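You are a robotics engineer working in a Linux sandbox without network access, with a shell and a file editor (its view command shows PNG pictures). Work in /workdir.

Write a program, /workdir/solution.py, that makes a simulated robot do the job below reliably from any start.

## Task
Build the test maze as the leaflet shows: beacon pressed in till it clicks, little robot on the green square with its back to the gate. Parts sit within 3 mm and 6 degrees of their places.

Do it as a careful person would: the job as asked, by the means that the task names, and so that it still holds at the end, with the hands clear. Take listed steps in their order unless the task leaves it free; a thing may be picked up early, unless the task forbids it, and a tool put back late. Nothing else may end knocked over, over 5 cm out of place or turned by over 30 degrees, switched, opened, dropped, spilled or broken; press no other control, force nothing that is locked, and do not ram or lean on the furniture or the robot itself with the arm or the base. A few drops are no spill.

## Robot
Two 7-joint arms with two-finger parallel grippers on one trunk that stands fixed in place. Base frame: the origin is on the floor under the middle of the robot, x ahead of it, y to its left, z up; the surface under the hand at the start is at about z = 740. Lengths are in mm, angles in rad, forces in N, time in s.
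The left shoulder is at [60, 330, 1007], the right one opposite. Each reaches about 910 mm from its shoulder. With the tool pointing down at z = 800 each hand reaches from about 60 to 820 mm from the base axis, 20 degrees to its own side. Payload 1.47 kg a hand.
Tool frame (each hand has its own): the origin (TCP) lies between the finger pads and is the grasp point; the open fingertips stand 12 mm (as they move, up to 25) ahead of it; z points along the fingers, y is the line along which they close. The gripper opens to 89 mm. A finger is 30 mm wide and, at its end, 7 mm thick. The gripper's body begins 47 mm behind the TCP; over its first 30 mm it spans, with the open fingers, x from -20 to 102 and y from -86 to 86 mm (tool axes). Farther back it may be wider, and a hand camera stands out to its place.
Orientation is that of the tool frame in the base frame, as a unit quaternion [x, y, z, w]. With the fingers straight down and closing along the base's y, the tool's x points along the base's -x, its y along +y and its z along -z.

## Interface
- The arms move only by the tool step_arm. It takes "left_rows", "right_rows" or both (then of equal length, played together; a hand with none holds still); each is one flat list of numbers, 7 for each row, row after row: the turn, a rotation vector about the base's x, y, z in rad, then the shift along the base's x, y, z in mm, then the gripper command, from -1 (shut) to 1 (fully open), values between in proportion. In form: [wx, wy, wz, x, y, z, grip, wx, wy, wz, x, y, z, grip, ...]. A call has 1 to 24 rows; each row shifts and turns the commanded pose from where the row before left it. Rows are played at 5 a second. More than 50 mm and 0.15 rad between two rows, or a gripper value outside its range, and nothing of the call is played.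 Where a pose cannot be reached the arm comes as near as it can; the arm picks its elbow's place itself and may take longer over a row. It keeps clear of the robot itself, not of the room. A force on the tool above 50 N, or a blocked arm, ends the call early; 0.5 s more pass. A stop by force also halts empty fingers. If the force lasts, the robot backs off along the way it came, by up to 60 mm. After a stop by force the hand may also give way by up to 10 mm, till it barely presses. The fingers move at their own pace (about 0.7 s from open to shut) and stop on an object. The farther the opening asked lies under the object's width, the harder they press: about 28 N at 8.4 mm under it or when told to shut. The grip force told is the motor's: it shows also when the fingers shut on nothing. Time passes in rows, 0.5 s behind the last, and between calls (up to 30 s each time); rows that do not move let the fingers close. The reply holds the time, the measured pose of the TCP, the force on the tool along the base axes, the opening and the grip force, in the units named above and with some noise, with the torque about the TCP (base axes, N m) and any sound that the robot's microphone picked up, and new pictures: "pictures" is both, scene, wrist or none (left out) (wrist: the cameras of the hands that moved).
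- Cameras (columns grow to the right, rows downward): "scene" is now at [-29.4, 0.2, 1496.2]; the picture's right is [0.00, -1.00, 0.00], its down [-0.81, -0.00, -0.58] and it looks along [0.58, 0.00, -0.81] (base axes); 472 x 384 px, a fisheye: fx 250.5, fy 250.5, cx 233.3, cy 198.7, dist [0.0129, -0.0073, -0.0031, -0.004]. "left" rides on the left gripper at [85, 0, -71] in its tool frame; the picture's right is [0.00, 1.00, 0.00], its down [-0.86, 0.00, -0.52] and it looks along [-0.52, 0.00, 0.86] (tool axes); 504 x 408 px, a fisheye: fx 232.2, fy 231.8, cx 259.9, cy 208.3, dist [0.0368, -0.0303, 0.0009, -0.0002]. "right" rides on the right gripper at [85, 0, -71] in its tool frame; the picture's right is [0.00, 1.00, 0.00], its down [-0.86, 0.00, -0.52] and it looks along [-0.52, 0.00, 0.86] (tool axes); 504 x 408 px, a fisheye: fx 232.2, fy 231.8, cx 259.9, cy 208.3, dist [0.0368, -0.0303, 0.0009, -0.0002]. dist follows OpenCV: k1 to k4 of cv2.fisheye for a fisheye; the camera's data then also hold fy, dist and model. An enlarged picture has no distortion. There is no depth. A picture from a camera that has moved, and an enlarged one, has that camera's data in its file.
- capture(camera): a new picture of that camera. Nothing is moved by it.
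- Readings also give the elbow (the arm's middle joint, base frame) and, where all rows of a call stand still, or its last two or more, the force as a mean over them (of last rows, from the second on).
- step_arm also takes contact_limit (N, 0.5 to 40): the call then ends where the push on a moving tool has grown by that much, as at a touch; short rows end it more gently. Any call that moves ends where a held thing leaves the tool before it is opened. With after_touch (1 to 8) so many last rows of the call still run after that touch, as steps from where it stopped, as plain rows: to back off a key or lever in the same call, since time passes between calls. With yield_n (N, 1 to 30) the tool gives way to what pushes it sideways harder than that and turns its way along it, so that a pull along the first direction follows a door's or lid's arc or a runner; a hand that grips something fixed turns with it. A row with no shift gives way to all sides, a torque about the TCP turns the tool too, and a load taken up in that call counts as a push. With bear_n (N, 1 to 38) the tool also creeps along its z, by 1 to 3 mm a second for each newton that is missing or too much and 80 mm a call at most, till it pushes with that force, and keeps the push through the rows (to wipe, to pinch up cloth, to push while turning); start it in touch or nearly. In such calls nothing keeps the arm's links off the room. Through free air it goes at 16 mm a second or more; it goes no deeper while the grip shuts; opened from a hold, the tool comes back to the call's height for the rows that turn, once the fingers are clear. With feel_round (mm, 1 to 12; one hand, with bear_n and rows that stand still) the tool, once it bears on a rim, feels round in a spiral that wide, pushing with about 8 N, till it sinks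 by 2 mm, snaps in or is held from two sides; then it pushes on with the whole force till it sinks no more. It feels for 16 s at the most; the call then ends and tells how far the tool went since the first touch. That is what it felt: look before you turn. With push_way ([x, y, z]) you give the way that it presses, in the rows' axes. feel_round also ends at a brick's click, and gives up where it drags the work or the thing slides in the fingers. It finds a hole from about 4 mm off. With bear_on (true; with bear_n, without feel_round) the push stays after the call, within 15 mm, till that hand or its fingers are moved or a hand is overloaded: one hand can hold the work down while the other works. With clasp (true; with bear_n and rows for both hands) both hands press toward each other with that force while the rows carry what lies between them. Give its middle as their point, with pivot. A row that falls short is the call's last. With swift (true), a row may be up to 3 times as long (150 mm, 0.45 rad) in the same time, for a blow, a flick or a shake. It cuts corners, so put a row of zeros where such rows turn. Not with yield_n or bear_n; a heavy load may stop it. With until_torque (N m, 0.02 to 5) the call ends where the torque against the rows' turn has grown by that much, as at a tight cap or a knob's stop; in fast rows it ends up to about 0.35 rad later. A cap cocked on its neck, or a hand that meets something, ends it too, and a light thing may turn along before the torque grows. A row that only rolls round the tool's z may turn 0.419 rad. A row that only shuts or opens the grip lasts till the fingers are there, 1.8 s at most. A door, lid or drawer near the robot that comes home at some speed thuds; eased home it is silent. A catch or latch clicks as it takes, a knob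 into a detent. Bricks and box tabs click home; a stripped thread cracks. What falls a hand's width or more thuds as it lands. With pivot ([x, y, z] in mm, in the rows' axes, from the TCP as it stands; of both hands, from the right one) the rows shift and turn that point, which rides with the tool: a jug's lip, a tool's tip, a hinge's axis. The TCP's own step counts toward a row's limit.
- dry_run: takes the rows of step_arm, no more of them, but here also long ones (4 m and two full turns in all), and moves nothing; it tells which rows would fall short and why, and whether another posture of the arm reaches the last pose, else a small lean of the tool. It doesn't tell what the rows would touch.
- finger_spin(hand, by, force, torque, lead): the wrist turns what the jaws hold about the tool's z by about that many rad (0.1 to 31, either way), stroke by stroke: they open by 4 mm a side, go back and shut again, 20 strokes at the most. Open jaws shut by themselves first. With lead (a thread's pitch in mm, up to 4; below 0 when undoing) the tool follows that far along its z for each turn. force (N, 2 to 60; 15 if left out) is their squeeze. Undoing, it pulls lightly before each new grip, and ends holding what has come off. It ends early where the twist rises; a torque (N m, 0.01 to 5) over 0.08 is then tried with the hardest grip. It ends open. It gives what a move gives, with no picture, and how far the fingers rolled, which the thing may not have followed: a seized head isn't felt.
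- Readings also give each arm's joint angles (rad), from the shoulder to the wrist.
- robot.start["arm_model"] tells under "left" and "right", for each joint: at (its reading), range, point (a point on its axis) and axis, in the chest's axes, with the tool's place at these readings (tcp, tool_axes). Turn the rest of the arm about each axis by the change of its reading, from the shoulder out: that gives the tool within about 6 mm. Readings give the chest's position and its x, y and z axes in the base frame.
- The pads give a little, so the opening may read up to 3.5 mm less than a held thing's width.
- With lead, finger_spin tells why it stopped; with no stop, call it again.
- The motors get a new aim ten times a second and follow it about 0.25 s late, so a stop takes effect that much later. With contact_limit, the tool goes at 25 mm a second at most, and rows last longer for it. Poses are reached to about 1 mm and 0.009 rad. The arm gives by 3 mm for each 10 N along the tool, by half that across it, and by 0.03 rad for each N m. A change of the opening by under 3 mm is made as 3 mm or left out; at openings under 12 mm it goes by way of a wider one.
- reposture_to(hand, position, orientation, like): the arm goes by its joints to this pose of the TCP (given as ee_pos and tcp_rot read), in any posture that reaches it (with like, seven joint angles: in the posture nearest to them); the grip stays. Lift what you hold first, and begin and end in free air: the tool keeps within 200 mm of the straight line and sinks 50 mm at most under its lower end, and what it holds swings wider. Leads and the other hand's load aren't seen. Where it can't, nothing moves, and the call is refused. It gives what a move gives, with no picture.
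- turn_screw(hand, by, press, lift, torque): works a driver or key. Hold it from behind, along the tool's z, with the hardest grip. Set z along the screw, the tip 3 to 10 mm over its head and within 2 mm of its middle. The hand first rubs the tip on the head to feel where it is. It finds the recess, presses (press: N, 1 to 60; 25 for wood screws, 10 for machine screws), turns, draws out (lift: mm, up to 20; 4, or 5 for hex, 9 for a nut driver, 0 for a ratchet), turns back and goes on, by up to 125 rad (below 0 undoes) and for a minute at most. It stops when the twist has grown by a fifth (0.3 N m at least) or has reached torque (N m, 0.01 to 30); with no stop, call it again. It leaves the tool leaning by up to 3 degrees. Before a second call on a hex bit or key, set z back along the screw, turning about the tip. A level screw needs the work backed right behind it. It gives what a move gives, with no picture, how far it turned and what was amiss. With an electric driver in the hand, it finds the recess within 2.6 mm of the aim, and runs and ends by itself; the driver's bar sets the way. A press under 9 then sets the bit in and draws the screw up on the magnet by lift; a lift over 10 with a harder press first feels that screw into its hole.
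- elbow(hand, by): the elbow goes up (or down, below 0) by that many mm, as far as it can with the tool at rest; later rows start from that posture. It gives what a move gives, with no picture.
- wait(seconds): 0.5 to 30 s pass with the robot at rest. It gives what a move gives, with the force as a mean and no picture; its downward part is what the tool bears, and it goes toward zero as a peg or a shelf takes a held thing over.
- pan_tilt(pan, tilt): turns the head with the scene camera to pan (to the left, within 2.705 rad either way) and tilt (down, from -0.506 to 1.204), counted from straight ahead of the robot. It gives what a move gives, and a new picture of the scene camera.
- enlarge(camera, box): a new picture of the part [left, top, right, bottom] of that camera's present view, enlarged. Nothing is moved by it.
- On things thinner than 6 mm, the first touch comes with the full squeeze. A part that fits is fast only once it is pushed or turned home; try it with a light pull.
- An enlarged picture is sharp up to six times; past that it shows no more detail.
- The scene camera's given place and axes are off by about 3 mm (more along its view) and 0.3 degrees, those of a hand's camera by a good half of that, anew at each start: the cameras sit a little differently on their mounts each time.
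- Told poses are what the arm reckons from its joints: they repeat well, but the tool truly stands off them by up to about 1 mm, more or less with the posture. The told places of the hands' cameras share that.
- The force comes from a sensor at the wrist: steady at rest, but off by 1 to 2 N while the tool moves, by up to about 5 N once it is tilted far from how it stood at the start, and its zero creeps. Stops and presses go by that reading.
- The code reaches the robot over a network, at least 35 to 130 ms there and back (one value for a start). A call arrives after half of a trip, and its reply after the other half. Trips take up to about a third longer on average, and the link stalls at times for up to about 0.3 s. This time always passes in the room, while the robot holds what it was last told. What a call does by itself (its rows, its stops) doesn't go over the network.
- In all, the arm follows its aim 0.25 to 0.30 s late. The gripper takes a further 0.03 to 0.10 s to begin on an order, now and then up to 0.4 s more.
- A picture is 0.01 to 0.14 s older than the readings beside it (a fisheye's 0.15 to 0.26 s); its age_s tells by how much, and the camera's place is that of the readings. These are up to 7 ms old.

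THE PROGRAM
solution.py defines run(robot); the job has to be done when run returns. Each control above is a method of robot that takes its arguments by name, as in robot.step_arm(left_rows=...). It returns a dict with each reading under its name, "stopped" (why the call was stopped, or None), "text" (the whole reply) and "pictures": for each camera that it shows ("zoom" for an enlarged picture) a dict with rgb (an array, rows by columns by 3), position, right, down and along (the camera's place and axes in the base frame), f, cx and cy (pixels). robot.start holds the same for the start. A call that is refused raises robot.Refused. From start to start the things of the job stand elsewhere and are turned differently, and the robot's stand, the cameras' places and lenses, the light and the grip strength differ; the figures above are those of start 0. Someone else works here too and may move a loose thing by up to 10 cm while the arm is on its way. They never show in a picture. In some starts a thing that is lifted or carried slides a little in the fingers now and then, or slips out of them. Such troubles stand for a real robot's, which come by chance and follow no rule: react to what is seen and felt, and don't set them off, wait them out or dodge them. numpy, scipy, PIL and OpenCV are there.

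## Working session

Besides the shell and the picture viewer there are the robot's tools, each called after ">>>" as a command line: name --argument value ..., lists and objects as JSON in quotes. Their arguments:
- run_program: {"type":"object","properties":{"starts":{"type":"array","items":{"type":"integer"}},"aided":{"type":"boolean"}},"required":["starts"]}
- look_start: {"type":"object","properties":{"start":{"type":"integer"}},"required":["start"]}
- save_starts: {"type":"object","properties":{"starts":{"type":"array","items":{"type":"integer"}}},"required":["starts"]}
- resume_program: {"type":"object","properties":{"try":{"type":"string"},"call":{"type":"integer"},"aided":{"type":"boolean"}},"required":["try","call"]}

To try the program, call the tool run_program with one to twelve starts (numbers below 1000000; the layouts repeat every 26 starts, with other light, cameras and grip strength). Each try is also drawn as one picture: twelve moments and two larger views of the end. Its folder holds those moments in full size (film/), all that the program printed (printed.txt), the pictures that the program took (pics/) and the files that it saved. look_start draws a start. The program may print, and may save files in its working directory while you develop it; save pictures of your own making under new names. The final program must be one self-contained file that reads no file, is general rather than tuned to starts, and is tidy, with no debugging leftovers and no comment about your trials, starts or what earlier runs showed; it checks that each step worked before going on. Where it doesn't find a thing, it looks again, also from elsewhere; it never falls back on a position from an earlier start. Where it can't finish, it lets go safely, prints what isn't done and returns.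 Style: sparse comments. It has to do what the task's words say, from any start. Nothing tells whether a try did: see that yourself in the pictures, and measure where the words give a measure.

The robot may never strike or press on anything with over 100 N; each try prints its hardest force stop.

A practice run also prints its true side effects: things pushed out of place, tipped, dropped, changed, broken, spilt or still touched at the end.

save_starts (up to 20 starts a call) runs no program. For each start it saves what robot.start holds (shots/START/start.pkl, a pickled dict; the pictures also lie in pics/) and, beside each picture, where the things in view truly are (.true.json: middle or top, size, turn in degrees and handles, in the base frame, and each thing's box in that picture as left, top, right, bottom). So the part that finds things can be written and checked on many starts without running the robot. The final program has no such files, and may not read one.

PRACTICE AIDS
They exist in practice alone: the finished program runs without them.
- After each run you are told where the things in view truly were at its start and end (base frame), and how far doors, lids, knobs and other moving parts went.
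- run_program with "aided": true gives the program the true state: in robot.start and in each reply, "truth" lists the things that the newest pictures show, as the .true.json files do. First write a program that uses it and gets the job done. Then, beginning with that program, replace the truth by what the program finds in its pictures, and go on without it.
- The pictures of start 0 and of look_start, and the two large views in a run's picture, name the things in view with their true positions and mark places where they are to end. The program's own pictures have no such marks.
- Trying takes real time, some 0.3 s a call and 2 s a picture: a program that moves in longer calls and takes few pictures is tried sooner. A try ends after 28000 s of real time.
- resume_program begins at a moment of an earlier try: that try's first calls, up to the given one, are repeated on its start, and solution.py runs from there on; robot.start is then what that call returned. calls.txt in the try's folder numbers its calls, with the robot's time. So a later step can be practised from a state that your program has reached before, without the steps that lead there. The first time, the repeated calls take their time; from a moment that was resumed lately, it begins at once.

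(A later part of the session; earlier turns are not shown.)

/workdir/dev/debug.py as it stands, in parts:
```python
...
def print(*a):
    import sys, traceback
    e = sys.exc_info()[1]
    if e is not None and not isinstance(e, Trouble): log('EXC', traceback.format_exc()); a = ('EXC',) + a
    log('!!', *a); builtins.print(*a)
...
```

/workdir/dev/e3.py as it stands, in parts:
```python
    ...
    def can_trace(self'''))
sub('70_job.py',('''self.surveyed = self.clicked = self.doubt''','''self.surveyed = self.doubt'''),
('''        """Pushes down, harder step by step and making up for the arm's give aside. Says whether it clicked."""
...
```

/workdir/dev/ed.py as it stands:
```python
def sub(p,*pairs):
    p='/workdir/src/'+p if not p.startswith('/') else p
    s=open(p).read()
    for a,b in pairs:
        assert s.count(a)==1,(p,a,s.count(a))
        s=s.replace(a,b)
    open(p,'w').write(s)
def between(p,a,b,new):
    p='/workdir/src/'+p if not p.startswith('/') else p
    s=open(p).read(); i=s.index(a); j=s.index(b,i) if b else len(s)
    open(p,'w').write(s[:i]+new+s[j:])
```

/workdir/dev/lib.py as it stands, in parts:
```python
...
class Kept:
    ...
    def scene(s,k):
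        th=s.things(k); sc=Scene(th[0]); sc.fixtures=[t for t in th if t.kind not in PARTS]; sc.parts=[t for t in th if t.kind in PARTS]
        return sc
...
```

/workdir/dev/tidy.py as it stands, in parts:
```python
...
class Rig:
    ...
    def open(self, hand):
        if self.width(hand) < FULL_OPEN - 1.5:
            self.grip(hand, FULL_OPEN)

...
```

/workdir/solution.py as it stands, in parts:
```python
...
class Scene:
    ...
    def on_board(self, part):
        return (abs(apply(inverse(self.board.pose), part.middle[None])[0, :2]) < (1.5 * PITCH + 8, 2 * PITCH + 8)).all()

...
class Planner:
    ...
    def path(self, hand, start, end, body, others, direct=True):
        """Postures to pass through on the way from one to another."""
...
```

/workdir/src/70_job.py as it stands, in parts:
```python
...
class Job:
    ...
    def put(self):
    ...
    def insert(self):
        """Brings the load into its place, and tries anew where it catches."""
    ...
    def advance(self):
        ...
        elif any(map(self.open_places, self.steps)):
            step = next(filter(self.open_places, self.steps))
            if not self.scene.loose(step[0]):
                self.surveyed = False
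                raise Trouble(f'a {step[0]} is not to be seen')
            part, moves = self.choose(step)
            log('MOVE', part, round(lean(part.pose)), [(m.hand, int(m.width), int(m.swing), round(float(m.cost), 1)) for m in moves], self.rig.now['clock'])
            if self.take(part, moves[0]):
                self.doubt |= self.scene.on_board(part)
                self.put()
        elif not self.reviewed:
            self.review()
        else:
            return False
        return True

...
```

```bash
cd /workdir && grep -v '^   \[k\|  fits\|  board' runs/039_start141/debug.txt | cut -c1-170 | grep -B22 -A25 'heard: pop' | grep -v 'placed post'; sed -n 1,174p src/50_rig.py
```

```text
MOVE beacon at [440, 233, 751] 90 [('right', 24, 0, 2.7)] 301.6
  seen [ 1.21  0.47 -0.38] [0.8  0.14 0.12] 0.77
MOVE beacon at [441, 233, 750] 90 [('right', 24, 0, 6.9)] 307.6
  seen [-0.42 -0.63  0.06] [-0.   -0.   -0.11] 0.73
  descend False [-0.23  0.19  0.35]
  seen [ 0.8  -0.08  0.48] [ 0.39  0.08 -0.02] 0.68
  descend False [ 0.38  0.46 -0.39]
  grip 24.1 [-0.2 -0.5  0.2]
  by joints
  load [ 1.38 -0.17 -1.12] [ 0.02 -0.27  0.22] 0.71
 aim [  0.14  -0.08 -52.64] [-0.41 -0.32 -0.07]
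  descend False [-0.16  0.16  0.13]
  load [ 0.04  0.02 -0.11] [-0.01 -0.17 -0.01] 0.79
 aim [-0.33 -0.08 -0.35] [ 0.03 -0.15  0.12]
 seat 9 [0.08 0.82 7.61] [-0.7 -0.1 -0.2]
      >> the right tool went since the first touch: [-0.8, 1.6, -1.4]
  load [ 1.67  0.62 -1.9 ] [-0.19 -0.71 -0.8 ] 0.73
 felt [-0.65  0.54  2.43]
  bear [ 0.2  0.3 -0.2] [-0.1 -0.2  2.2] [ 0.   0.  -2.5]
      >> heard: snap
  bear [ 0.4 -0.5 -1.7] [-0.6 -0.4  4.6] [-0.2 -0.4 -5. ]
  release 1.3 26.9
      >> heard: pop
 placed beacon [-0.54 -0.04  2.07] 2.1 0.9 0.81 0.81 all 0.74 rival 0.51
MOVE wall at [375, -203, 756] 0 [('left', 10, 0, 1.6)] 375.2
  seen [-0.33  0.31  0.2 ] [ 0.02  0.03 -0.22] 0.89
  descend False [ 0.52  0.06 -0.08]
  seen [-0.37  0.78  0.27] [ 0.01  0.04 -0.15] 0.89
  descend False [-0.13  0.18 -0.24]
  grip 9.9 [0.4 0.6 0.1]
  carried None 0.6320342459960722 [-0.06  0.01  0.09 -0.   -0.08  0.    0.04]
  load [ 0.29 -0.01  0.19] [-0.05 -0.15 -0.09] 0.89
 aim [ -0.84   0.47 -41.54] [ 0.18  0.07 -0.03]
  descend False [0.11 0.48 0.23]
  load [ 0.17 -0.02  0.08] [ 0.06 -0.07 -0.01] 0.85
 aim [ 0.03  0.11 -0.2 ] [-0.04  0.03 -0.02]
  load [-0.07 -0.01 -0.11] [ 0.01 -0.15 -0.01] 0.88
 dip 0 1 [-0.06 -0.2  -4.94] 0.5912452224764527 [0.3 0.2 0.1]
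 seat 8 [ 0.3   0.4  -0.53] [-0.3  0.2  1. ]
  release 3.0 16.0
 placed wall [ 0.26 -0.5   0.42] 0.6 0.7 0.98 0.99 all 0.96 rival 0.87
MOVE wall at [691, -315, 757] 0 [('right', 10, 0, 0.4)] 430.1
  seen [-0.84  0.04 -0.01] [ 0.03  0.01 -0.51] 0.84
  descend False [ 0.2   0.3  -0.04]
  seen [-0.94 -0.24  0.07] [ 0.    0.05 -0.38] 0.81
  descend False [ 0.07 -0.14 -0.51]
  grip 9.9 [-0.2 -0.4  0.4]
  carried None 0.867212809491984 [ 0.01  0.   -0.01 -0.01  0.    0.    0.  ]
# ---------------------------------------------------------------- the robot

def camera_pose(picture):
    axes = np.array([picture['right'], picture['down'], picture['along']], float).T
    return frame(picture['position'], Rotation.from_matrix(axes).as_matrix())


def finger_outline(width):
    """The edges of the open fingers that the hand's camera sees against the background."""
    tip, half = fingertip(width), width / 2 + 0.45
    extents = [(span(15), (s * half, s * (half + 7.3)), (tip - PAD_LENGTH, tip)) for s in (-1, 1)]
    shape = Shape([block(*extent, DARK) for extent in extents], extents, spacing=1.0)
    x, y, z = shape.edges[:, 0], abs(shape.edges[:, 1]) - half, shape.edges[:, 2] - tip
    inner = (y < 0.1) & (((x < -14.9) & (abs(z + 18) < 15)) | ((z > -0.1) & (abs(x) < 11)))
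    shape.edges = shape.edges[inner | ((y > 7.2) & (x > 14.9) & (abs(z + 8) < 5))]
    return shape


class Rig:
    """The robot's latest readings, its cameras and its plain motions."""

    def __init__(self, robot):
        self.robot, self.now = robot, dict(robot.start)
        self.arms = {hand: Arm(hand, robot.start) for hand in HANDS}
        self.lenses = dict(robot.start['pictures'])
        self.mounts = {hand: inverse(self.tool(hand)) @ camera_pose(self.lenses[hand]) for hand in HANDS}
        self.gains = {camera: np.ones(3, np.float32) for camera in self.lenses}
        self.openings = {hand: self.width(hand) for hand in HANDS}
        self.aims = {hand: self.tool(hand) for hand in HANDS}
        self.clicked = False

    def call(self, control, **arguments):
        reply = getattr(self.robot, control)(**arguments)
        self.now.update(reply)
        # The beacon's catch snaps as it takes and pops as it lets go.
        for sound in re.findall('snap|click|pop', str(reply.get('heard'))):
            self.clicked = sound != 'pop'
        return reply

    def tool(self, hand):
        return frame(self.now[hand + '_ee_pos'], Rotation.from_quat(self.now[hand + '_tcp_rot']).as_matrix())

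    def joints(self, hand):
        return np.array(self.now[hand + '_joint angles'], float)

    def width(self, hand):
        return float(self.now[hand + '_width'])

    def force(self, hand):
        return np.array(self.now[hand + '_wrist_force'], float)

    def aim_head(self, pan, tilt):
        self.lenses['scene'] = self.call('pan_tilt', pan=pan, tilt=tilt)['pictures']['scene']

    def camera(self, name):
        return self.tool(name) @ self.mounts[name] if name in HANDS else camera_pose(self.lenses[name])

    def look(self, camera, points):
        """An enlarged picture that holds as many of the points as the camera can see."""
        lens = self.lenses[camera]
        rays = unit(apply(inverse(self.camera(camera)), points))
        middle = unit(rays.mean(0))
        aside = rays - np.outer(rays @ middle, middle)
        rays = middle + unit(aside) * np.tan(np.minimum(np.arccos((rays @ middle).clip(-1, 1)), 0.7))[:, None]
        p = np.clip(rays[:, :2] / np.maximum(rays[:, 2:], 0.01), (-1.8, -1.1), (1.8, 1.1))
        angle = np.arctan(norm(p))
        uv = unit(p) * (angle * np.polyval([*lens['dist'][::-1], 1], angle ** 2) * lens['f'])[:, None]
        uv += (lens['cx'], lens['cy'])
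        size = np.array(lens['rgb'].shape[1::-1])
        low = np.clip(uv.min(0) - 3, 0, size - 40)
        high = np.clip(uv.max(0) + 3, low + 40, size)
        picture = self.call('enlarge', camera=camera, box=[int(v) for v in (*low, *high)])['pictures']['zoom']
        view = View(picture['rgb'] * (self.gains[camera] / np.float32(255)),
                    self.camera(camera), picture['f'], (picture['cx'], picture['cy']))
        view.hand = [Hand(self.tool(camera), self.width(camera))] if camera in HANDS else []
        return view

    def calibrate(self, hand):
        """Finds where a hand's camera truly sits, from the open fingers. Says whether they showed well."""
        tool, shape = self.tool(hand), finger_outline(self.width(hand))
        views = [self.look(hand, apply(tool, s.points + 5 * unit(s.points - s.points.mean(0)))) for s in shape.solids]
        for view in views:
            view.image, view.hand = np.sqrt(view.image), []
        matcher = Matcher(views, tool[:3, 3], 200, 0.5).choose(shape, 200, tool)
        camera = self.camera(hand)
        tries = np.array([matcher.climb(shape, tool, (2, 2, 4, 0, 0, 0), 7, 400, camera[:3, :3]) for _ in range(3)])
        seen, share = refine(shape, tries[matcher.rate(tries)[0].argmax()], views, [], tool,
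                             (2, 2, 4, 0.17, 0.17, 0.17), camera[:3, :3], camera[:3, 3], reach=1.0)
        if share > 0.75:
            self.mounts[hand] = inverse(seen) @ camera
        return share > 0.75

    def rows(self, hand, moves):
        grip = np.clip(2 * self.openings[hand] / FULL_OPEN - 1, -1, 1)
        return {hand + '_rows': np.c_[moves, np.full(len(moves), grip)].ravel().tolist()}

    def play(self, hand, moves, **options):
        """Plays rows of turn and shift, and keeps track of the commanded pose. Gives why it was stopped, if it was."""
        # Rows count in tenths of a millimetre.
        moves = np.c_[moves[:, :3], np.diff(np.cumsum(moves[:, 3:], 0).round(1), axis=0, prepend=0)]
        for some in np.split(moves, range(24, len(moves), 24)):
            stopped = self.call('step_arm', **self.rows(hand, some), **options)['stopped']
            aim, tool = self.aims[hand], self.tool(hand)
            for move in some:
                aim = nudged(aim, np.roll(move, 3), aim[:3, 3])
            lost = stopped or 'bear_n' in options or apart(aim, tool) > (45 if 'contact_limit' in options else 4)
            self.aims[hand] = tool if lost else aim
            if lost:
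                return stopped
        return None

    def rest(self, hand, rows=1, **options):
        return self.play(hand, np.zeros((rows, 6)), **options)

    def glide(self, hand, *poses, pace=40.0, **options):
        """Moves straight from pose to pose, by at most `pace` mm a row, with a short rest at each."""
        moves, turn_pace = [], np.clip(pace / 150, 0.04, 0.12)
        for start, end in zip((self.aims[hand], *poses), poses):
            move = np.hstack(difference(end, start)[::-1])
            count = int(max(1, np.ceil(norm(move[3:]) / pace), np.ceil(norm(move[:3]) / turn_pace)))
            moves += [move / count] * count + [np.zeros(6)]
        return self.play(hand, np.array(moves), **options)

    def shift(self, hand, vector, **options):
        return self.glide(hand, shifted(self.aims[hand], vector), **options)

    def ease(self, hand):
        """Takes off what push is left after a touch."""
        if apart(self.aims[hand], self.tool(hand)) > 1.5:
            self.glide(hand, self.tool(hand), pace=4)

    def feel_for_hole(self, hand):
        """Presses down and feels round for a hole, then gives way to the push that is left."""
        free = self.force(hand)
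        self.rest(hand, 2, bear_n=12, feel_round=4, push_way=[0, 0, -1])
        for _ in range(6):
            push = self.force(hand) - free
            if norm(push) < 2:
                break
            self.shift(hand, 0.45 * push, pace=3)
            log('  give way', push)
        self.aims[hand] = self.tool(hand)

    def can_trace(self, hand, poses):
        moves = np.hstack(difference(poses[1:], poses[:-1])[::-1])
        return 'every row is in reach' in self.robot.dry_run(**self.rows(hand, moves))['text']

    def trace(self, hand, poses, pace):
        """Moves a hand through poses, easing in and out."""
        poses = np.vstack([self.aims[hand][None], poses[1:]])
        shifts, twists = difference(poses[1:], poses[:-1])
        marks = np.r_[0, np.cumsum(np.maximum(norm(shifts) / pace, norm(twists) / 0.11) + 1e-6)]
        paces = np.r_[0.3, 0.7, np.ones(int(marks[-1])), 0.7, 0.3]
        places = np.interp(np.r_[0, np.cumsum(paces)] / paces.sum() * marks[-1], marks, np.arange(len(marks)))
        legs = np.minimum(places.astype(int), len(shifts) - 1)
        shares = (places - legs)[:, None]
        poses = frame(poses[legs, :3, 3] + shares * shifts[legs], rotation(shares * twists[legs]) @ poses[legs, :3, :3])
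        poses = np.vstack([poses, poses[-1:]])
        return self.play(hand, np.hstack(difference(poses[1:], poses[:-1])[::-1]))

    def grip(self, hand, opening):
        self.openings[hand] = min(opening, FULL_OPEN)
        self.rest(hand, 3)

    def open(self, hand):
        if self.width(hand) < FULL_OPEN - 1.5:
            self.grip(hand, FULL_OPEN)

    def reposture(self, hand, joints):
        pose = self.arms[hand].tool(joints)
        stopped = self.call('reposture_to', hand=hand, position=pose[:3, 3].tolist(), like=joints.tolist(),
                            orientation=Rotation.from_matrix(pose[:3, :3]).as_quat().tolist())['stopped']
        self.aims[hand] = self.tool(hand) if stopped else pose
        return stopped
```

```bash
cd /workdir && python3 - <<'E'
import sys; sys.path.insert(0,'dev')
from ed import sub
sub('70_job.py',("""                self.doubt |= self.scene.on_board(part)
                self.put()
""","""                if self.scene.on_board(part):
                    self.doubt = True
                    self.touch_ups.clear()
                self.put()
"""))
E
python3 dev/final.py /workdir/solution.py; wc -l solution.py; grep -n '#' solution.py; grep -n -i 'trial\|\brun\b\|start [0-9]\|truth\|debug\|open(\|pickle' solution.py; head -30 solution.py
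```

```text
2528 lines
2527 solution.py
17:# ---------------------------------------------------------------- frames
118:# ---------------------------------------------------------------- shapes
419:# ---------------------------------------------------------------- pictures
568:        # A part can lie on a square of its own colour, so edges there always count.
595:# ---------------------------------------------------------------- fitting shapes to pictures
793:# ---------------------------------------------------------------- the arm and the hand
939:# ---------------------------------------------------------------- what stands on the table
1198:        # The little robot hides much of itself, so each of its rests gets its own search.
1280:        # Only the little robot is free to slide; it stands level, and its edges show less well.
1343:# ---------------------------------------------------------------- the robot
1377:        # The beacon's catch snaps as it takes and pops as it lets go.
1441:        # Rows count in tenths of a millimetre.
1518:# ---------------------------------------------------------------- choosing grasps and places
1520:# Where the pads can take a part: a frame whose y is the closing line, the width, the half sizes, a cost,
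1521:# and the angle by which the part swings round as the fingers shut.
1539:# The table stands in a corner: the room's walls, with a margin, from the board's middle.
1542:# How far each finger may stand off a part, what that costs, and the least room that it must leave.
1859:# ---------------------------------------------------------------- the job
1862:# How far each part goes down into the board or between its posts.
1864:# A wall's way into its grooves: shift toward the leading end, height over the posts, and that end's dip in degrees.
1890:    # ------------------------------------------------------------ moving
2004:    # ------------------------------------------------------------ looking
2136:    # ------------------------------------------------------------ taking and setting down
2204:        # The fingers spring as they open, so at the gate the hand first leans away from the little robot.
2250:    # ------------------------------------------------------------ fitting parts in
2395:    # ------------------------------------------------------------ the order of work
2431:        # Nothing can be brought as things lie, so a neighbour is moved out of the way.
1097:        shape, trials = SHAPES[kind], []
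1100:        while len(poses) and len(trials) < count:
1102:            trials.append((matcher.rate(pose[None])[0][0], kind, pose))
1106:        return trials
1182:            spread, trials = (3, 3, 2, 4, 4, 8) if rests else (3, 3, 3, 10, 10, 10), []
1185:                trials += self.improved(kind, guesses, matcher, few, spread)
1186:            trials.sort(key=lambda trial: -trial[0])
1187:            for score, kind, pose in trials[:few]:
1188:                if score > max(50, 0.7 * trials[0][0]):
1190:            return trials[0][0] if trials else 0
1506:    def open(self, hand):
1672:            trial = unless(free > least, penalty + 5 * ramp(free, 8, 0) ** 2)
1673:            better = trial < cost[todo]
1674:            best[todo[better]], cost[todo[better]] = gap, trial[better]
2213:        rig.open(move.hand)
2379:        rig.open(hand)
2524:def run(robot):
"""Builds the test maze from its leaflet: posts, beacon, walls, little robot, gate."""
import collections
import contextlib
import itertools
import re

import cv2
import numpy as np
from scipy.spatial import ConvexHull
from scipy.spatial.transform import Rotation

X, Y, Z = np.eye(3)
HANDS = ('left', 'right')
RNG = np.random.default_rng(0)


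# ---------------------------------------------------------------- frames

def frame(p=(0, 0, 0), R=None):
    """A 4 x 4 pose, or a stack of them."""
    p = np.asarray(p, float)
    R = np.eye(3) if R is None else np.asarray(R)
    T = np.zeros(np.broadcast_shapes(p.shape[:-1], R.shape[:-2]) + (4, 4))
    T[..., :3, :3], T[..., :3, 3], T[..., 3, 3] = R, p, 1
    return T


def rotation(vector):
    vector = np.asarray(vector, float)
    return Rotation.from_rotvec(vector.reshape(-1, 3)).as_matrix().reshape(vector.shape + (3,))
```

>>> run_program --starts '[16,17,18,19,20,21,22,23,24,25]' --aided false

```text
start 16: the program ran to its end; ended at 885 s after 529 calls; force stops 0; side effects: none; picture: runs/051_start16/film.png
truly, at the start (base frame, mm): maze post middle [698.0, 465.0, 763.0], turned 67.0 degrees; maze post middle [755.0, 284.0, 763.0], turned 55.0 degrees; maze post middle [802.0, 354.0, 763.0], turned 101.0 degrees; maze post middle [461.0, 353.0, 763.0], turned -66.0 degrees; maze post middle [374.0, 142.0, 763.0], turned 147.0 degrees; maze post middle [760.0, 204.0, 763.0], turned -19.0 degrees; maze wall middle [533.0, -391.0, 762.0], turned -129.0 degrees; maze wall middle [394.0, -376.0, 758.0], turned -167.0 degrees; maze wall middle [868.0, -275.0, 758.0], turned 177.0 degrees; maze wall middle [667.0, -224.0, 758.0], turned 59.0 degrees; maze wall middle [392.0, -219.0, 758.0], turned -12.0 degrees; maze wall middle [549.0, -256.0, 763.0], turned -53.0 degrees; green gate middle [398.0, 36.0, 758.0], turned 22.0 degrees; little robot middle [633.0, 507.0, 766.0], turned 170.0 degrees; beacon middle [591.0, 420.0, 752.0], turned -68.0 degrees; post holder middle [600.0, 300.0, 748.0], turned -90.0 degrees
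truly, at the end (base frame, mm): maze post middle [574.0, 84.0, 768.0], turned 90.0 degrees; maze post middle [658.0, 0.0, 768.0], turned 90.0 degrees; maze post middle [574.0, 0.0, 768.0], turned 1.0 degrees; maze post middle [658.0, 84.0, 768.0], turned 180.0 degrees; maze post middle [658.0, -84.0, 768.0], turned 0.0 degrees; maze post middle [574.0, -84.0, 768.0], turned 180.0 degrees; maze wall middle [658.0, -126.0, 773.0], turned -90.0 degrees; maze wall middle [575.0, -42.0, 773.0], turned -90.0 degrees; maze wall middle [533.0, 84.0, 773.0], turned 180.0 degrees; maze wall middle [617.0, 0.0, 773.0], turned 180.0 degrees; maze wall middle [659.0, 126.0, 773.0], turned 90.0 degrees; maze wall middle [659.0, 42.0, 773.0], turned 90.0 degrees; green gate middle [490.0, 126.0, 773.0], turned 90.0 degrees; little robot middle [532.0, 127.0, 781.0], turned -90.0 degrees; beacon middle [700.0, 126.0, 781.0], turned 179.0 degrees
The wall slipped out.

start 17: the program ran to its end; ended at 1198 s after 762 calls; force stops 0; side effects: none; picture: runs/051_start17/film.png
truly, at the start (base frame, mm): maze post middle [764.0, 343.0, 763.0], turned 109.0 degrees; maze post middle [431.0, 137.0, 763.0], turned 169.0 degrees; maze post middle [669.0, 387.0, 763.0], turned 9.0 degrees; maze post middle [859.0, 248.0, 763.0], turned 12.0 degrees; maze post middle [411.0, 232.0, 763.0], turned 92.0 degrees; maze post middle [336.0, 381.0, 763.0], turned 155.0 degrees; maze wall middle [440.0, -112.0, 758.0], turned 127.0 degrees; maze wall middle [337.0, -222.0, 758.0], turned -89.0 degrees; maze wall middle [412.0, -337.0, 758.0], turned -137.0 degrees; maze wall middle [824.0, -288.0, 758.0], turned -111.0 degrees; maze wall middle [694.0, -396.0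, 758.0], turned 142.0 degrees; maze wall middle [516.0, -221.0, 758.0], turned 40.0 degrees; green gate middle [627.0, -223.0, 764.0], turned -90.0 degrees; little robot middle [579.0, 416.0, 766.0], turned -45.0 degrees; beacon middle [514.0, 223.0, 752.0], turned -145.0 degrees; post holder middle [600.0, 300.0, 748.0], turned -90.0 degrees
truly, at the end (base frame, mm): maze post middle [574.0, 0.0, 768.0], turned 0.0 degrees; maze post middle [658.0, -84.0, 768.0], turned 90.0 degrees; maze post middle [574.0, 84.0, 768.0], turned 0.0 degrees; maze post middle [658.0, 0.0, 768.0], turned -90.0 degrees; maze post middle [574.0, -84.0, 768.0], turned 0.0 degrees; maze post middle [658.0, 84.0, 768.0], turned -90.0 degrees; maze wall middle [658.0, 126.0, 773.0], turned 90.0 degrees; maze wall middle [659.0, 42.0, 773.0], turned -90.0 degrees; maze wall middle [658.0, -126.0, 773.0], turned -90.0 degrees; maze wall middle [617.0, 0.0, 773.0], turned 180.0 degrees; maze wall middle [574.0, -41.0, 773.0], turned -90.0 degrees; maze wall middle [533.0, 84.0, 773.0], turned 0.0 degrees; green gate middle [490.0, 126.0, 773.0], turned 90.0 degrees; little robot middle [532.0, 125.0, 781.0], turned -90.0 degrees; beacon middle [700.0, 126.0, 781.0], turned -155.0 degrees
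The arm refuses the way.
The post slipped out.
The beacon slipped out.
No way was found to bring a gate.
No way was found to bring a gate.
No way was found to bring a gate.
No way was found to bring a gate.

start 18: the program ran to its end; ended at 843 s after 503 calls; force stops 0; side effects: none; picture: runs/051_start18/film.png
truly, at the start (base frame, mm): maze post middle [575.0, 534.0, 763.0], turned 132.0 degrees; maze post middle [734.0, 357.0, 763.0], turned 169.0 degrees; maze post middle [704.0, 514.0, 763.0], turned 52.0 degrees; maze post middle [384.0, 311.0, 763.0], turned 79.0 degrees; maze post middle [791.0, 294.0, 763.0], turned 177.0 degrees; maze post middle [755.0, 427.0, 763.0], turned 152.0 degrees; maze wall middle [455.0, -218.0, 763.0], turned -154.0 degrees; maze wall middle [570.0, -356.0, 758.0], turned -168.0 degrees; maze wall middle [353.0, 25.0, 758.0], turned -78.0 degrees; maze wall middle [419.0, -301.0, 758.0], turned 85.0 degrees; maze wall middle [650.0, -209.0, 766.0], turned 170.0 degrees; maze wall middle [780.0, -175.0, 758.0], turned 94.0 degrees; green gate middle [580.0, -168.0, 758.0], turned -174.0 degrees; little robot middle [566.0, 478.0, 766.0], turned -92.0 degrees; beacon middle [352.0, 116.0, 752.0], turned -123.0 degrees; post holder middle [600.0, 350.0, 748.0], turned -90.0 degrees
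truly, at the end (base frame, mm): maze post middle [574.0, 134.0, 768.0], turned 90.0 degrees; maze post middle [658.0, 50.0, 768.0], turned 179.0 degrees; maze post middle [658.0, 134.0, 768.0], turned 0.0 degrees; maze post middle [574.0, -34.0, 768.0], turned 180.0 degrees; maze post middle [658.0, -34.0, 768.0], turned 180.0 degrees; maze post middle [574.0, 50.0, 768.0], turned 91.0 degrees; maze wall middle [532.0, 134.0, 773.0], turned 0.0 degrees; maze wall middle [658.0, -76.0, 773.0], turned -90.0 degrees; maze wall middle [658.0, 176.0, 773.0], turned -90.0 degrees; maze wall middle [574.0, 7.0, 773.0], turned 91.0 degrees; maze wall middle [659.0, 92.0, 773.0], turned -90.0 degrees; maze wall middle [616.0, 51.0, 773.0], turned 0.0 degrees; green gate middle [490.0, 176.0, 773.0], turned -90.0 degrees; little robot middle [534.0, 176.0, 781.0], turned -90.0 degrees; beacon middle [700.0, 176.0, 781.0], turned -179.0 degrees

start 19: the program ran to its end; ended at 1117 s after 768 calls; force stops 0; side effects: none; picture: runs/051_start19/film.png
truly, at the start (base frame, mm): maze post middle [693.0, 420.0, 763.0], turned 24.0 degrees; maze post middle [439.0, 178.0, 763.0], turned 158.0 degrees; maze post middle [516.0, 245.0, 763.0], turned 18.0 degrees; maze post middle [541.0, 344.0, 763.0], turned -78.0 degrees; maze post middle [411.0, 122.0, 763.0], turned -90.0 degrees; maze post middle [615.0, 156.0, 763.0], turned -138.0 degrees; maze wall middle [730.0, -488.0, 758.0], turned 29.0 degrees; maze wall middle [446.0, -27.0, 758.0], turned 158.0 degrees; maze wall middle [456.0, -145.0, 758.0], turned -56.0 degrees; maze wall middle [601.0, -426.0, 762.0], turned 80.0 degrees; maze wall middle [426.0, -392.0, 758.0], turned 166.0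 degrees; maze wall middle [399.0, -211.0, 758.0], turned -75.0 degrees; green gate middle [745.0, -273.0, 758.0], turned 176.0 degrees; little robot middle [908.0, 171.0, 766.0], turned 127.0 degrees; beacon middle [485.0, 367.0, 752.0], turned 82.0 degrees; post holder middle [650.0, 250.0, 748.0], turned -90.0 degrees
truly, at the end (base frame, mm): maze post middle [624.0, 34.0, 768.0], turned 0.0 degrees; maze post middle [708.0, -50.0, 768.0], turned 90.0 degrees; maze post middle [624.0, -50.0, 768.0], turned 90.0 degrees; maze post middle [708.0, 34.0, 768.0], turned -90.0 degrees; maze post middle [708.0, -134.0, 768.0], turned 90.0 degrees; maze post middle [624.0, -134.0, 768.0], turned -91.0 degrees; maze wall middle [708.0, -176.0, 773.0], turned 90.0 degrees; maze wall middle [709.0, 76.0, 773.0], turned -90.0 degrees; maze wall middle [582.0, 33.0, 773.0], turned 0.0 degrees; maze wall middle [625.0, -92.0, 773.0], turned -90.0 degrees; maze wall middle [667.0, -50.0, 773.0], turned -1.0 degrees; maze wall middle [709.0, -9.0, 773.0], turned -90.0 degrees; green gate middle [745.0, -273.0, 758.0], turned 176.0 degrees; little robot middle [908.0, 171.0, 766.0], turned 127.0 degrees; beacon middle [750.0, 76.0, 781.0], turned 178.0 degrees
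No way was found to bring a robot.
No way was found to bring a robot.
No way was found to bring a robot.
No way was found to bring a robot.
No way was found to bring a robot.
No way was found to bring a robot.
No way was found to bring a robot.
No way was found to bring a robot.
No way was found to bring a robot.
No way was found to bring a robot.
No way was found to bring a robot.
No way was found to bring a robot.
No way was found to bring a robot.
Not in place: 1 x robot, 1 x gate.

start 20: the program ran to its end; ended at 982 s after 609 calls; force stops 0; side effects: none; picture: runs/051_start20/film.png
truly, at the start (base frame, mm): maze post middle [418.0, 224.0, 763.0], turned 151.0 degrees; maze post middle [341.0, 34.0, 763.0], turned 99.0 degrees; maze post middle [575.0, 448.0, 763.0], turned 71.0 degrees; maze post middle [753.0, 216.0, 763.0], turned 58.0 degrees; maze post middle [416.0, 316.0, 763.0], turned 133.0 degrees; maze post middle [610.0, 224.0, 763.0], turned 22.0 degrees; maze wall middle [389.0, -142.0, 758.0], turned 64.0 degrees; maze wall middle [650.0, -416.0, 758.0], turned 31.0 degrees; maze wall middle [383.0, -42.0, 758.0], turned 143.0 degrees; maze wall middle [384.0, -245.0, 758.0], turned -102.0 degrees; maze wall middle [427.0, -336.0, 758.0], turned -104.0 degrees; maze wall middle [858.0, -327.0, 758.0], turned -60.0 degrees; green gate middle [890.0, -232.0, 758.0], turned -153.0 degrees; little robot middle [500.0, 464.0, 766.0], turned -110.0 degrees; beacon middle [767.0, 372.0, 752.0], turned 1.0 degrees; wall holder middle [615.0, -300.0, 747.0], turned -90.0 degrees
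truly, at the end (base frame, mm): maze post middle [658.0, 0.0, 768.0], turned 90.0 degrees; maze post middle [658.0, -84.0, 768.0], turned -90.0 degrees; maze post middle [574.0, 84.0, 768.0], turned 90.0 degrees; maze post middle [574.0, -84.0, 768.0], turned -2.0 degrees; maze post middle [658.0, 84.0, 768.0], turned 90.0 degrees; maze post middle [574.0, 0.0, 768.0], turned 90.0 degrees; maze wall middle [533.0, 84.0, 773.0], turned 180.0 degrees; maze wall middle [659.0, -126.0, 773.0], turned 90.0 degrees; maze wall middle [658.0, 126.0, 773.0], turned -90.0 degrees; maze wall middle [659.0, 41.0, 773.0], turned -90.0 degrees; maze wall middle [575.0, -42.0, 773.0], turned -90.0 degrees; maze wall middle [617.0, 0.0, 773.0], turned 180.0 degrees; green gate middle [490.0, 126.0, 773.0], turned -90.0 degrees; little robot middle [532.0, 126.0, 781.0], turned -90.0 degrees; beacon middle [700.0, 126.0, 781.0], turned 118.0 degrees
The gate sits badly in the hand.

start 21: the program ran to its end; ended at 923 s after 586 calls; force stops 0; side effects: none; picture: runs/051_start21/film.png
truly, at the start (base frame, mm): maze post middle [515.0, 308.0, 763.0], turned 161.0 degrees; maze post middle [825.0, 228.0, 763.0], turned -140.0 degrees; maze post middle [700.0, 351.0, 763.0], turned 37.0 degrees; maze post middle [597.0, 359.0, 763.0], turned -170.0 degrees; maze post middle [740.0, 145.0, 763.0], turned 17.0 degrees; maze post middle [736.0, 194.0, 763.0], turned -98.0 degrees; maze wall middle [315.0, -321.0, 758.0], turned 3.0 degrees; maze wall middle [794.0, -397.0, 758.0], turned 95.0 degrees; maze wall middle [460.0, -352.0, 758.0], turned 66.0 degrees; maze wall middle [855.0, -370.0, 758.0], turned -175.0 degrees; maze wall middle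 [454.0, -510.0, 758.0], turned -96.0 degrees; maze wall middle [633.0, -463.0, 763.0], turned 133.0 degrees; green gate middle [348.0, -239.0, 758.0], turned 76.0 degrees; little robot middle [496.0, 389.0, 766.0], turned 30.0 degrees; beacon middle [422.0, 301.0, 752.0], turned 57.0 degrees; post holder middle [600.0, 200.0, 748.0], turned -90.0 degrees
truly, at the end (base frame, mm): maze post middle [574.0, -100.0, 768.0], turned 90.0 degrees; maze post middle [658.0, -100.0, 768.0], turned -90.0 degrees; maze post middle [658.0, -16.0, 768.0], turned 0.0 degrees; maze post middle [574.0, -16.0, 768.0], turned 180.0 degrees; maze post middle [658.0, -184.0, 768.0], turned 90.0 degrees; maze post middle [574.0, -184.0, 768.0], turned -180.0 degrees; maze wall middle [658.0, 26.0, 773.0], turned -90.0 degrees; maze wall middle [616.0, -100.0, 773.0], turned 180.0 degrees; maze wall middle [532.0, -16.0, 773.0], turned 0.0 degrees; maze wall middle [659.0, -58.0, 773.0], turned -90.0 degrees; maze wall middle [659.0, -225.0, 773.0], turned 90.0 degrees; maze wall middle [574.0, -142.0, 773.0], turned -89.0 degrees; green gate middle [490.0, 26.0, 773.0], turned 90.0 degrees; little robot middle [534.0, 25.0, 781.0], turned -91.0 degrees; beacon middle [700.0, 26.0, 781.0], turned 180.0 degrees
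The wall does not go in.

start 22: the program ran to its end; ended at 885 s after 538 calls; force stops 0; side effects: none; picture: runs/051_start22/film.png
truly, at the start (base frame, mm): maze post middle [828.0, 340.0, 763.0], turned -2.0 degrees; maze post middle [375.0, 101.0, 763.0], turned -174.0 degrees; maze post middle [578.0, 273.0, 763.0], turned 90.0 degrees; maze post middle [337.0, 426.0, 763.0], turned -60.0 degrees; maze post middle [516.0, 483.0, 763.0], turned -34.0 degrees; maze post middle [659.0, 443.0, 763.0], turned 175.0 degrees; maze wall middle [781.0, -349.0, 758.0], turned -113.0 degrees; maze wall middle [525.0, -315.0, 763.0], turned 144.0 degrees; maze wall middle [404.0, 24.0, 758.0], turned -109.0 degrees; maze wall middle [832.0, -235.0, 758.0], turned -68.0 degrees; maze wall middle [602.0, -395.0, 758.0], turned -43.0 degrees; maze wall middle [619.0, -186.0, 763.0], turned -140.0 degrees; green gate middle [345.0, -105.0, 758.0], turned 119.0 degrees; little robot middle [406.0, 334.0, 766.0], turned 43.0 degrees; beacon middle [388.0, 196.0, 752.0], turned -112.0 degrees; post holder middle [600.0, 350.0, 748.0], turned -90.0 degrees
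truly, at the end (base frame, mm): maze post middle [658.0, 50.0, 768.0], turned 0.0 degrees; maze post middle [658.0, -34.0, 768.0], turned 0.0 degrees; maze post middle [574.0, -34.0, 768.0], turned 179.0 degrees; maze post middle [574.0, 50.0, 768.0], turned 0.0 degrees; maze post middle [574.0, 134.0, 768.0], turned -90.0 degrees; maze post middle [658.0, 134.0, 768.0], turned -180.0 degrees; maze wall middle [575.0, 8.0, 773.0], turned -90.0 degrees; maze wall middle [658.0, 92.0, 773.0], turned -90.0 degrees; maze wall middle [658.0, 176.0, 773.0], turned -90.0 degrees; maze wall middle [617.0, 50.0, 773.0], turned 180.0 degrees; maze wall middle [659.0, -76.0, 773.0], turned 90.0 degrees; maze wall middle [533.0, 134.0, 773.0], turned 180.0 degrees; green gate middle [490.0, 176.0, 773.0], turned -90.0 degrees; little robot middle [533.0, 176.0, 781.0], turned -90.0 degrees; beacon middle [700.0, 176.0, 781.0], turned 177.0 degrees

start 23: the program ran to its end; ended at 1333 s after 815 calls; force stops 0; side effects: none; picture: runs/051_start23/film.png
truly, at the start (base frame, mm): maze post middle [556.0, 338.0, 763.0], turned -123.0 degrees; maze post middle [615.0, 482.0, 763.0], turned -111.0 degrees; maze post middle [483.0, 186.0, 763.0], turned 2.0 degrees; maze post middle [484.0, 241.0, 763.0], turned -26.0 degrees; maze post middle [842.0, 358.0, 763.0], turned 71.0 degrees; maze post middle [847.0, 320.0, 763.0], turned 157.0 degrees; maze wall middle [463.0, -250.0, 758.0], turned -18.0 degrees; maze wall middle [535.0, -58.0, 758.0], turned -163.0 degrees; maze wall middle [882.0, -130.0, 758.0], turned 80.0 degrees; maze wall middle [736.0, -122.0, 758.0], turned 174.0 degrees; maze wall middle [491.0, 32.0, 758.0], turned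 -44.0 degrees; maze wall middle [732.0, -324.0, 758.0], turned -66.0 degrees; green gate middle [659.0, -123.0, 745.0], turned -23.0 degrees; little robot middle [494.0, 114.0, 766.0], turned 72.0 degrees; beacon middle [447.0, 336.0, 752.0], turned -69.0 degrees; wall holder middle [715.0, -200.0, 747.0], turned -90.0 degrees
truly, at the end (base frame, mm): maze post middle [674.0, 100.0, 768.0], turned -90.0 degrees; maze post middle [674.0, 184.0, 768.0], turned -180.0 degrees; maze post middle [758.0, 16.0, 768.0], turned 90.0 degrees; maze post middle [674.0, 16.0, 768.0], turned -92.0 degrees; maze post middle [758.0, 184.0, 768.0], turned 90.0 degrees; maze post middle [758.0, 100.0, 768.0], turned 180.0 degrees; maze wall middle [758.0, -26.0, 773.0], turned -90.0 degrees; maze wall middle [633.0, 184.0, 773.0], turned -180.0 degrees; maze wall middle [759.0, 226.0, 773.0], turned 90.0 degrees; maze wall middle [758.0, 141.0, 773.0], turned -90.0 degrees; maze wall middle [675.0, 58.0, 773.0], turned 90.0 degrees; green gate middle [590.0, 226.0, 773.0], turned 90.0 degrees; little robot middle [634.0, 226.0, 781.0], turned -90.0 degrees; beacon middle [800.0, 226.0, 781.0], turned -150.0 degrees
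The wall does not go in.
The wall does not go in.
The arm has no free way.

start 24: the program ran to its end; ended at 951 s after 590 calls; force stops 0; side effects: none; picture: runs/051_start24/film.png
truly, at the start (base frame, mm): maze post middle [443.0, -109.0, 763.0], turned 148.0 degrees; maze post middle [751.0, 281.0, 763.0], turned 79.0 degrees; maze post middle [435.0, 105.0, 763.0], turned 70.0 degrees; maze post middle [473.0, 338.0, 763.0], turned 118.0 degrees; maze post middle [526.0, 105.0, 763.0], turned 144.0 degrees; maze post middle [673.0, 340.0, 763.0], turned 161.0 degrees; maze wall middle [323.0, -281.0, 758.0], turned 173.0 degrees; maze wall middle [594.0, -322.0, 758.0], turned -170.0 degrees; maze wall middle [867.0, -344.0, 758.0], turned -175.0 degrees; maze wall middle [429.0, -333.0, 758.0], turned -60.0 degrees; maze wall middle [628.0, -553.0, 758.0], turned 6.0 degrees; maze wall middle [828.0, -432.0, 758.0], turned -8.0 degrees; green gate middle [677.0, -340.0, 764.0], turned 98.0 degrees; little robot middle [572.0, 344.0, 766.0], turned 161.0 degrees; beacon middle [802.0, 207.0, 752.0], turned -93.0 degrees; post holder middle [600.0, 200.0, 748.0], turned -90.0 degrees
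truly, at the end (base frame, mm): maze post middle [658.0, -184.0, 768.0], turned 180.0 degrees; maze post middle [574.0, -100.0, 768.0], turned 2.0 degrees; maze post middle [574.0, -184.0, 768.0], turned 0.0 degrees; maze post middle [658.0, -16.0, 768.0], turned 0.0 degrees; maze post middle [658.0, -100.0, 768.0], turned 90.0 degrees; maze post middle [574.0, -16.0, 768.0], turned -180.0 degrees; maze wall middle [658.0, 26.0, 773.0], turned -90.0 degrees; maze wall middle [533.0, -16.0, 773.0], turned -180.0 degrees; maze wall middle [617.0, -100.0, 773.0], turned 179.0 degrees; maze wall middle [659.0, -58.0, 773.0], turned -90.0 degrees; maze wall middle [658.0, -226.0, 773.0], turned 90.0 degrees; maze wall middle [575.0, -142.0, 773.0], turned 90.0 degrees; green gate middle [490.0, 26.0, 773.0], turned 90.0 degrees; little robot middle [533.0, 27.0, 781.0], turned -90.0 degrees; beacon middle [700.0, 26.0, 781.0], turned -155.0 degrees
The gate sits badly in the hand.

start 25: the program ran to its end; ended at 905 s after 571 calls; force stops 0; side effects: none; picture: runs/051_start25/film.png
truly, at the start (base frame, mm): maze post middle [419.0, 144.0, 763.0], turned 157.0 degrees; maze post middle [427.0, 253.0, 763.0], turned 153.0 degrees; maze post middle [406.0, 181.0, 763.0], turned -116.0 degrees; maze post middle [522.0, 426.0, 763.0], turned -17.0 degrees; maze post middle [637.0, 445.0, 763.0], turned 31.0 degrees; maze post middle [333.0, 356.0, 763.0], turned 105.0 degrees; maze wall middle [442.0, 49.0, 758.0], turned -131.0 degrees; maze wall middle [336.0, -142.0, 758.0], turned -131.0 degrees; maze wall middle [869.0, -335.0, 758.0], turned -43.0 degrees; maze wall middle [839.0, -219.0, 758.0], turned -2.0 degrees; maze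 wall middle [761.0, -353.0, 758.0], turned 167.0 degrees; maze wall middle [787.0, -101.0, 758.0], turned -90.0 degrees; green gate middle [281.0, -112.0, 758.0], turned 92.0 degrees; little robot middle [837.0, 350.0, 766.0], turned 22.0 degrees; beacon middle [649.0, 283.0, 752.0], turned -173.0 degrees; post holder middle [600.0, 350.0, 748.0], turned -90.0 degrees
truly, at the end (base frame, mm): maze post middle [658.0, -34.0, 768.0], turned 0.0 degrees; maze post middle [658.0, 50.0, 768.0], turned -90.0 degrees; maze post middle [574.0, -34.0, 768.0], turned -180.0 degrees; maze post middle [658.0, 134.0, 768.0], turned -180.0 degrees; maze post middle [574.0, 134.0, 768.0], turned 0.0 degrees; maze post middle [574.0, 50.0, 768.0], turned 0.0 degrees; maze wall middle [659.0, 176.0, 773.0], turned -90.0 degrees; maze wall middle [659.0, 92.0, 773.0], turned -90.0 degrees; maze wall middle [573.0, 7.0, 773.0], turned 90.0 degrees; maze wall middle [532.0, 134.0, 773.0], turned 0.0 degrees; maze wall middle [658.0, -76.0, 773.0], turned -90.0 degrees; maze wall middle [617.0, 50.0, 773.0], turned -180.0 degrees; green gate middle [490.0, 176.0, 773.0], turned 90.0 degrees; little robot middle [533.0, 175.0, 781.0], turned -90.0 degrees; beacon middle [700.0, 176.0, 781.0], turned -159.0 degrees
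```

```bash
cd /workdir && export OMP_NUM_THREADS=1 && cat dev/endcheck.py | head -40; python3 dev/leaflets.py runs/051_start16 runs/051_start17 runs/051_start18 runs/051_start19 runs/051_start20 runs/051_start21 runs/051_start22 runs/051_start23 runs/051_start24 runs/051_start25 && cp pics/m.png pics/leaf16.png
```

```text
"""Leaflet (rectified from head zooms) and final maze (from the last review tiles), per run dir."""
exec(open('/workdir/dev/lib.py').read())
def pics(d):
    return sorted(glob.glob(d+'/pics/*_zoom.png'),key=lambda f:int(os.path.basename(f).split('_')[0]))
def paste(views,P):
    out=np.zeros(P.shape[:2]+(3,),np.float32); best=np.full(P.shape[:2],1e9)
    for v in views:
        uv=v.project(P.reshape(-1,3)).reshape(P.shape[:2]+(2,)).astype(np.float32)
        ok=(uv>0).all(2)&(uv<v.size-1).all(2)&(((P-v.eye)@v.pose[:3,2])>0)
        g=norm(P-v.eye)/v.focal
        use=ok&(g<best); out[use]=cv2.remap(v.image,uv[...,0],uv[...,1],cv2.INTER_LINEAR)[use]; best[use]=g[use]
    out/=np.percentile(out[out.max(2)>0],98,axis=0)+1e-3
    return np.clip(out**0.8*255,0,255).astype(np.uint8)[:,:,::-1].copy()
rows=[]
for a in sys.argv[1:]:
    d,x,y=a.split(':'); x,y=float(x),float(y); d=glob.glob('/workdir/runs/'+d)[0]
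    F=pics(d); V=[asview(loadpic(f),(1,1,1)) for f in F[-4:]]
    u,v=np.meshgrid(np.linspace(215,-215,560),np.linspace(175,-175,456))
    im=paste(V,np.dstack([x+v,y+u,np.full(u.shape,785.)]))
    cv2.putText(im,os.path.basename(d),(5,18),0,0.6,(0,255,255),2)
    rows.append(im)
while len(rows)%3: rows.append(rows[0]*0)
cv2.imwrite('/workdir/pics/m.png',np.vstack([np.hstack(rows[i:i+3]) for i in range(0,len(rows),3)]))Traceback (most recent call last):
  File "/workdir/dev/leaflets.py", line 5, in <module>
    d=glob.glob('/workdir/runs/'+a)[0]
      ~~~~~~~~~~~~~~~~~~~~~~~~~~~~~^^^
IndexError: list index out of range
```

View /workdir/runs/051_start19/film.png

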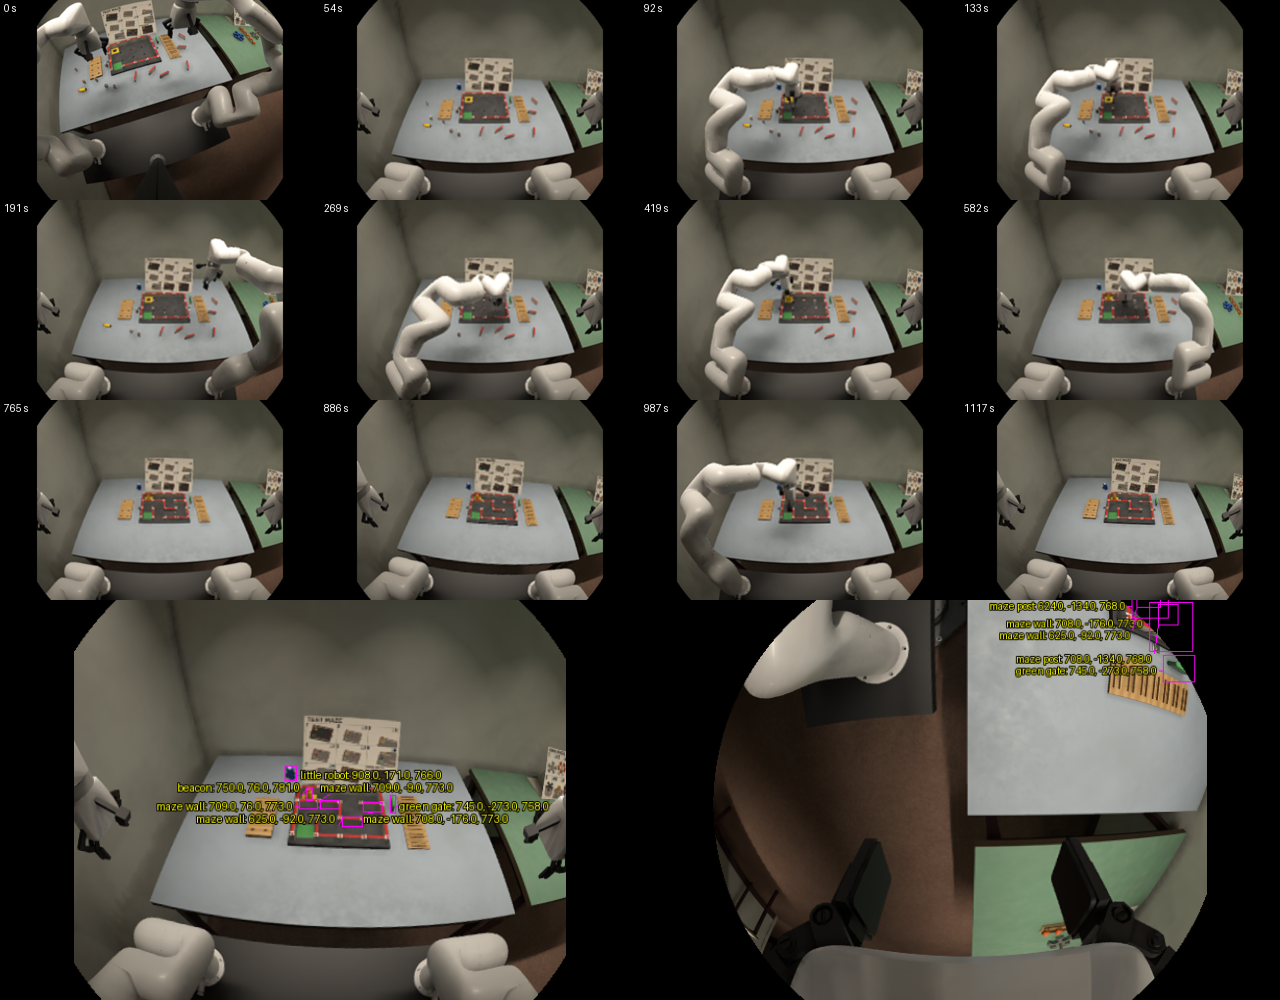

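```bash
cd /workdir && export OMP_NUM_THREADS=1 && python3 dev/leaflets.py 051_start16 051_start17 051_start18 051_start19 051_start20 051_start21 051_start22 051_start23 051_start24 051_start25 && cp pics/m.png pics/leaf16.png; python3 dev/endcheck.py 051_start16:616:0 051_start17:616:0 051_start18:616:50 051_start20:616:0 051_start21:616:-100 051_start22:616:50 051_start23:716:100 051_start24:616:-100 051_start25:616:50; python3 -c "
from PIL import Image
print(Image.open('pics/leaf16.png').size, Image.open('pics/m.png').size)"
```

```text
051_start16 [616.81  -0.   755.21] 0.09467124052838266 [798.68   1.31 746.31]
051_start17 [624.42  11.04 755.56] 0.182947960115733 [819.28   7.51 745.62]
051_start18 [610.37  50.52 754.71] 0.16808720982421504 [809.37  41.18 744.17]
051_start19 [665.7  -45.32 755.48] -0.11241893528141265 [853.96 -91.96 744.83]
051_start20 [619.48   2.02 755.83] 0.11676925846056312 [798.58 120.58 746.65]
051_start21 [ 625.13 -103.63  755.17] 0.06764109387295233 [ 815.58 -129.5   744.36]
051_start22 [622.91  42.47 754.42] 0.15416369789426743 [826.29  59.79 743.25]
051_start23 [712.99 103.42 754.49] 0.04349214295175926 [909.73 103.62 744.6 ]
051_start24 [ 617.35 -104.02  754.51] 0.14432476350774892 [807.58 -72.35 744.24]
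051_start25 [618.52  52.08 755.73] 0.16647117842199277 [811.6   52.19 745.86]
(1680, 1584) (1680, 1368)
```

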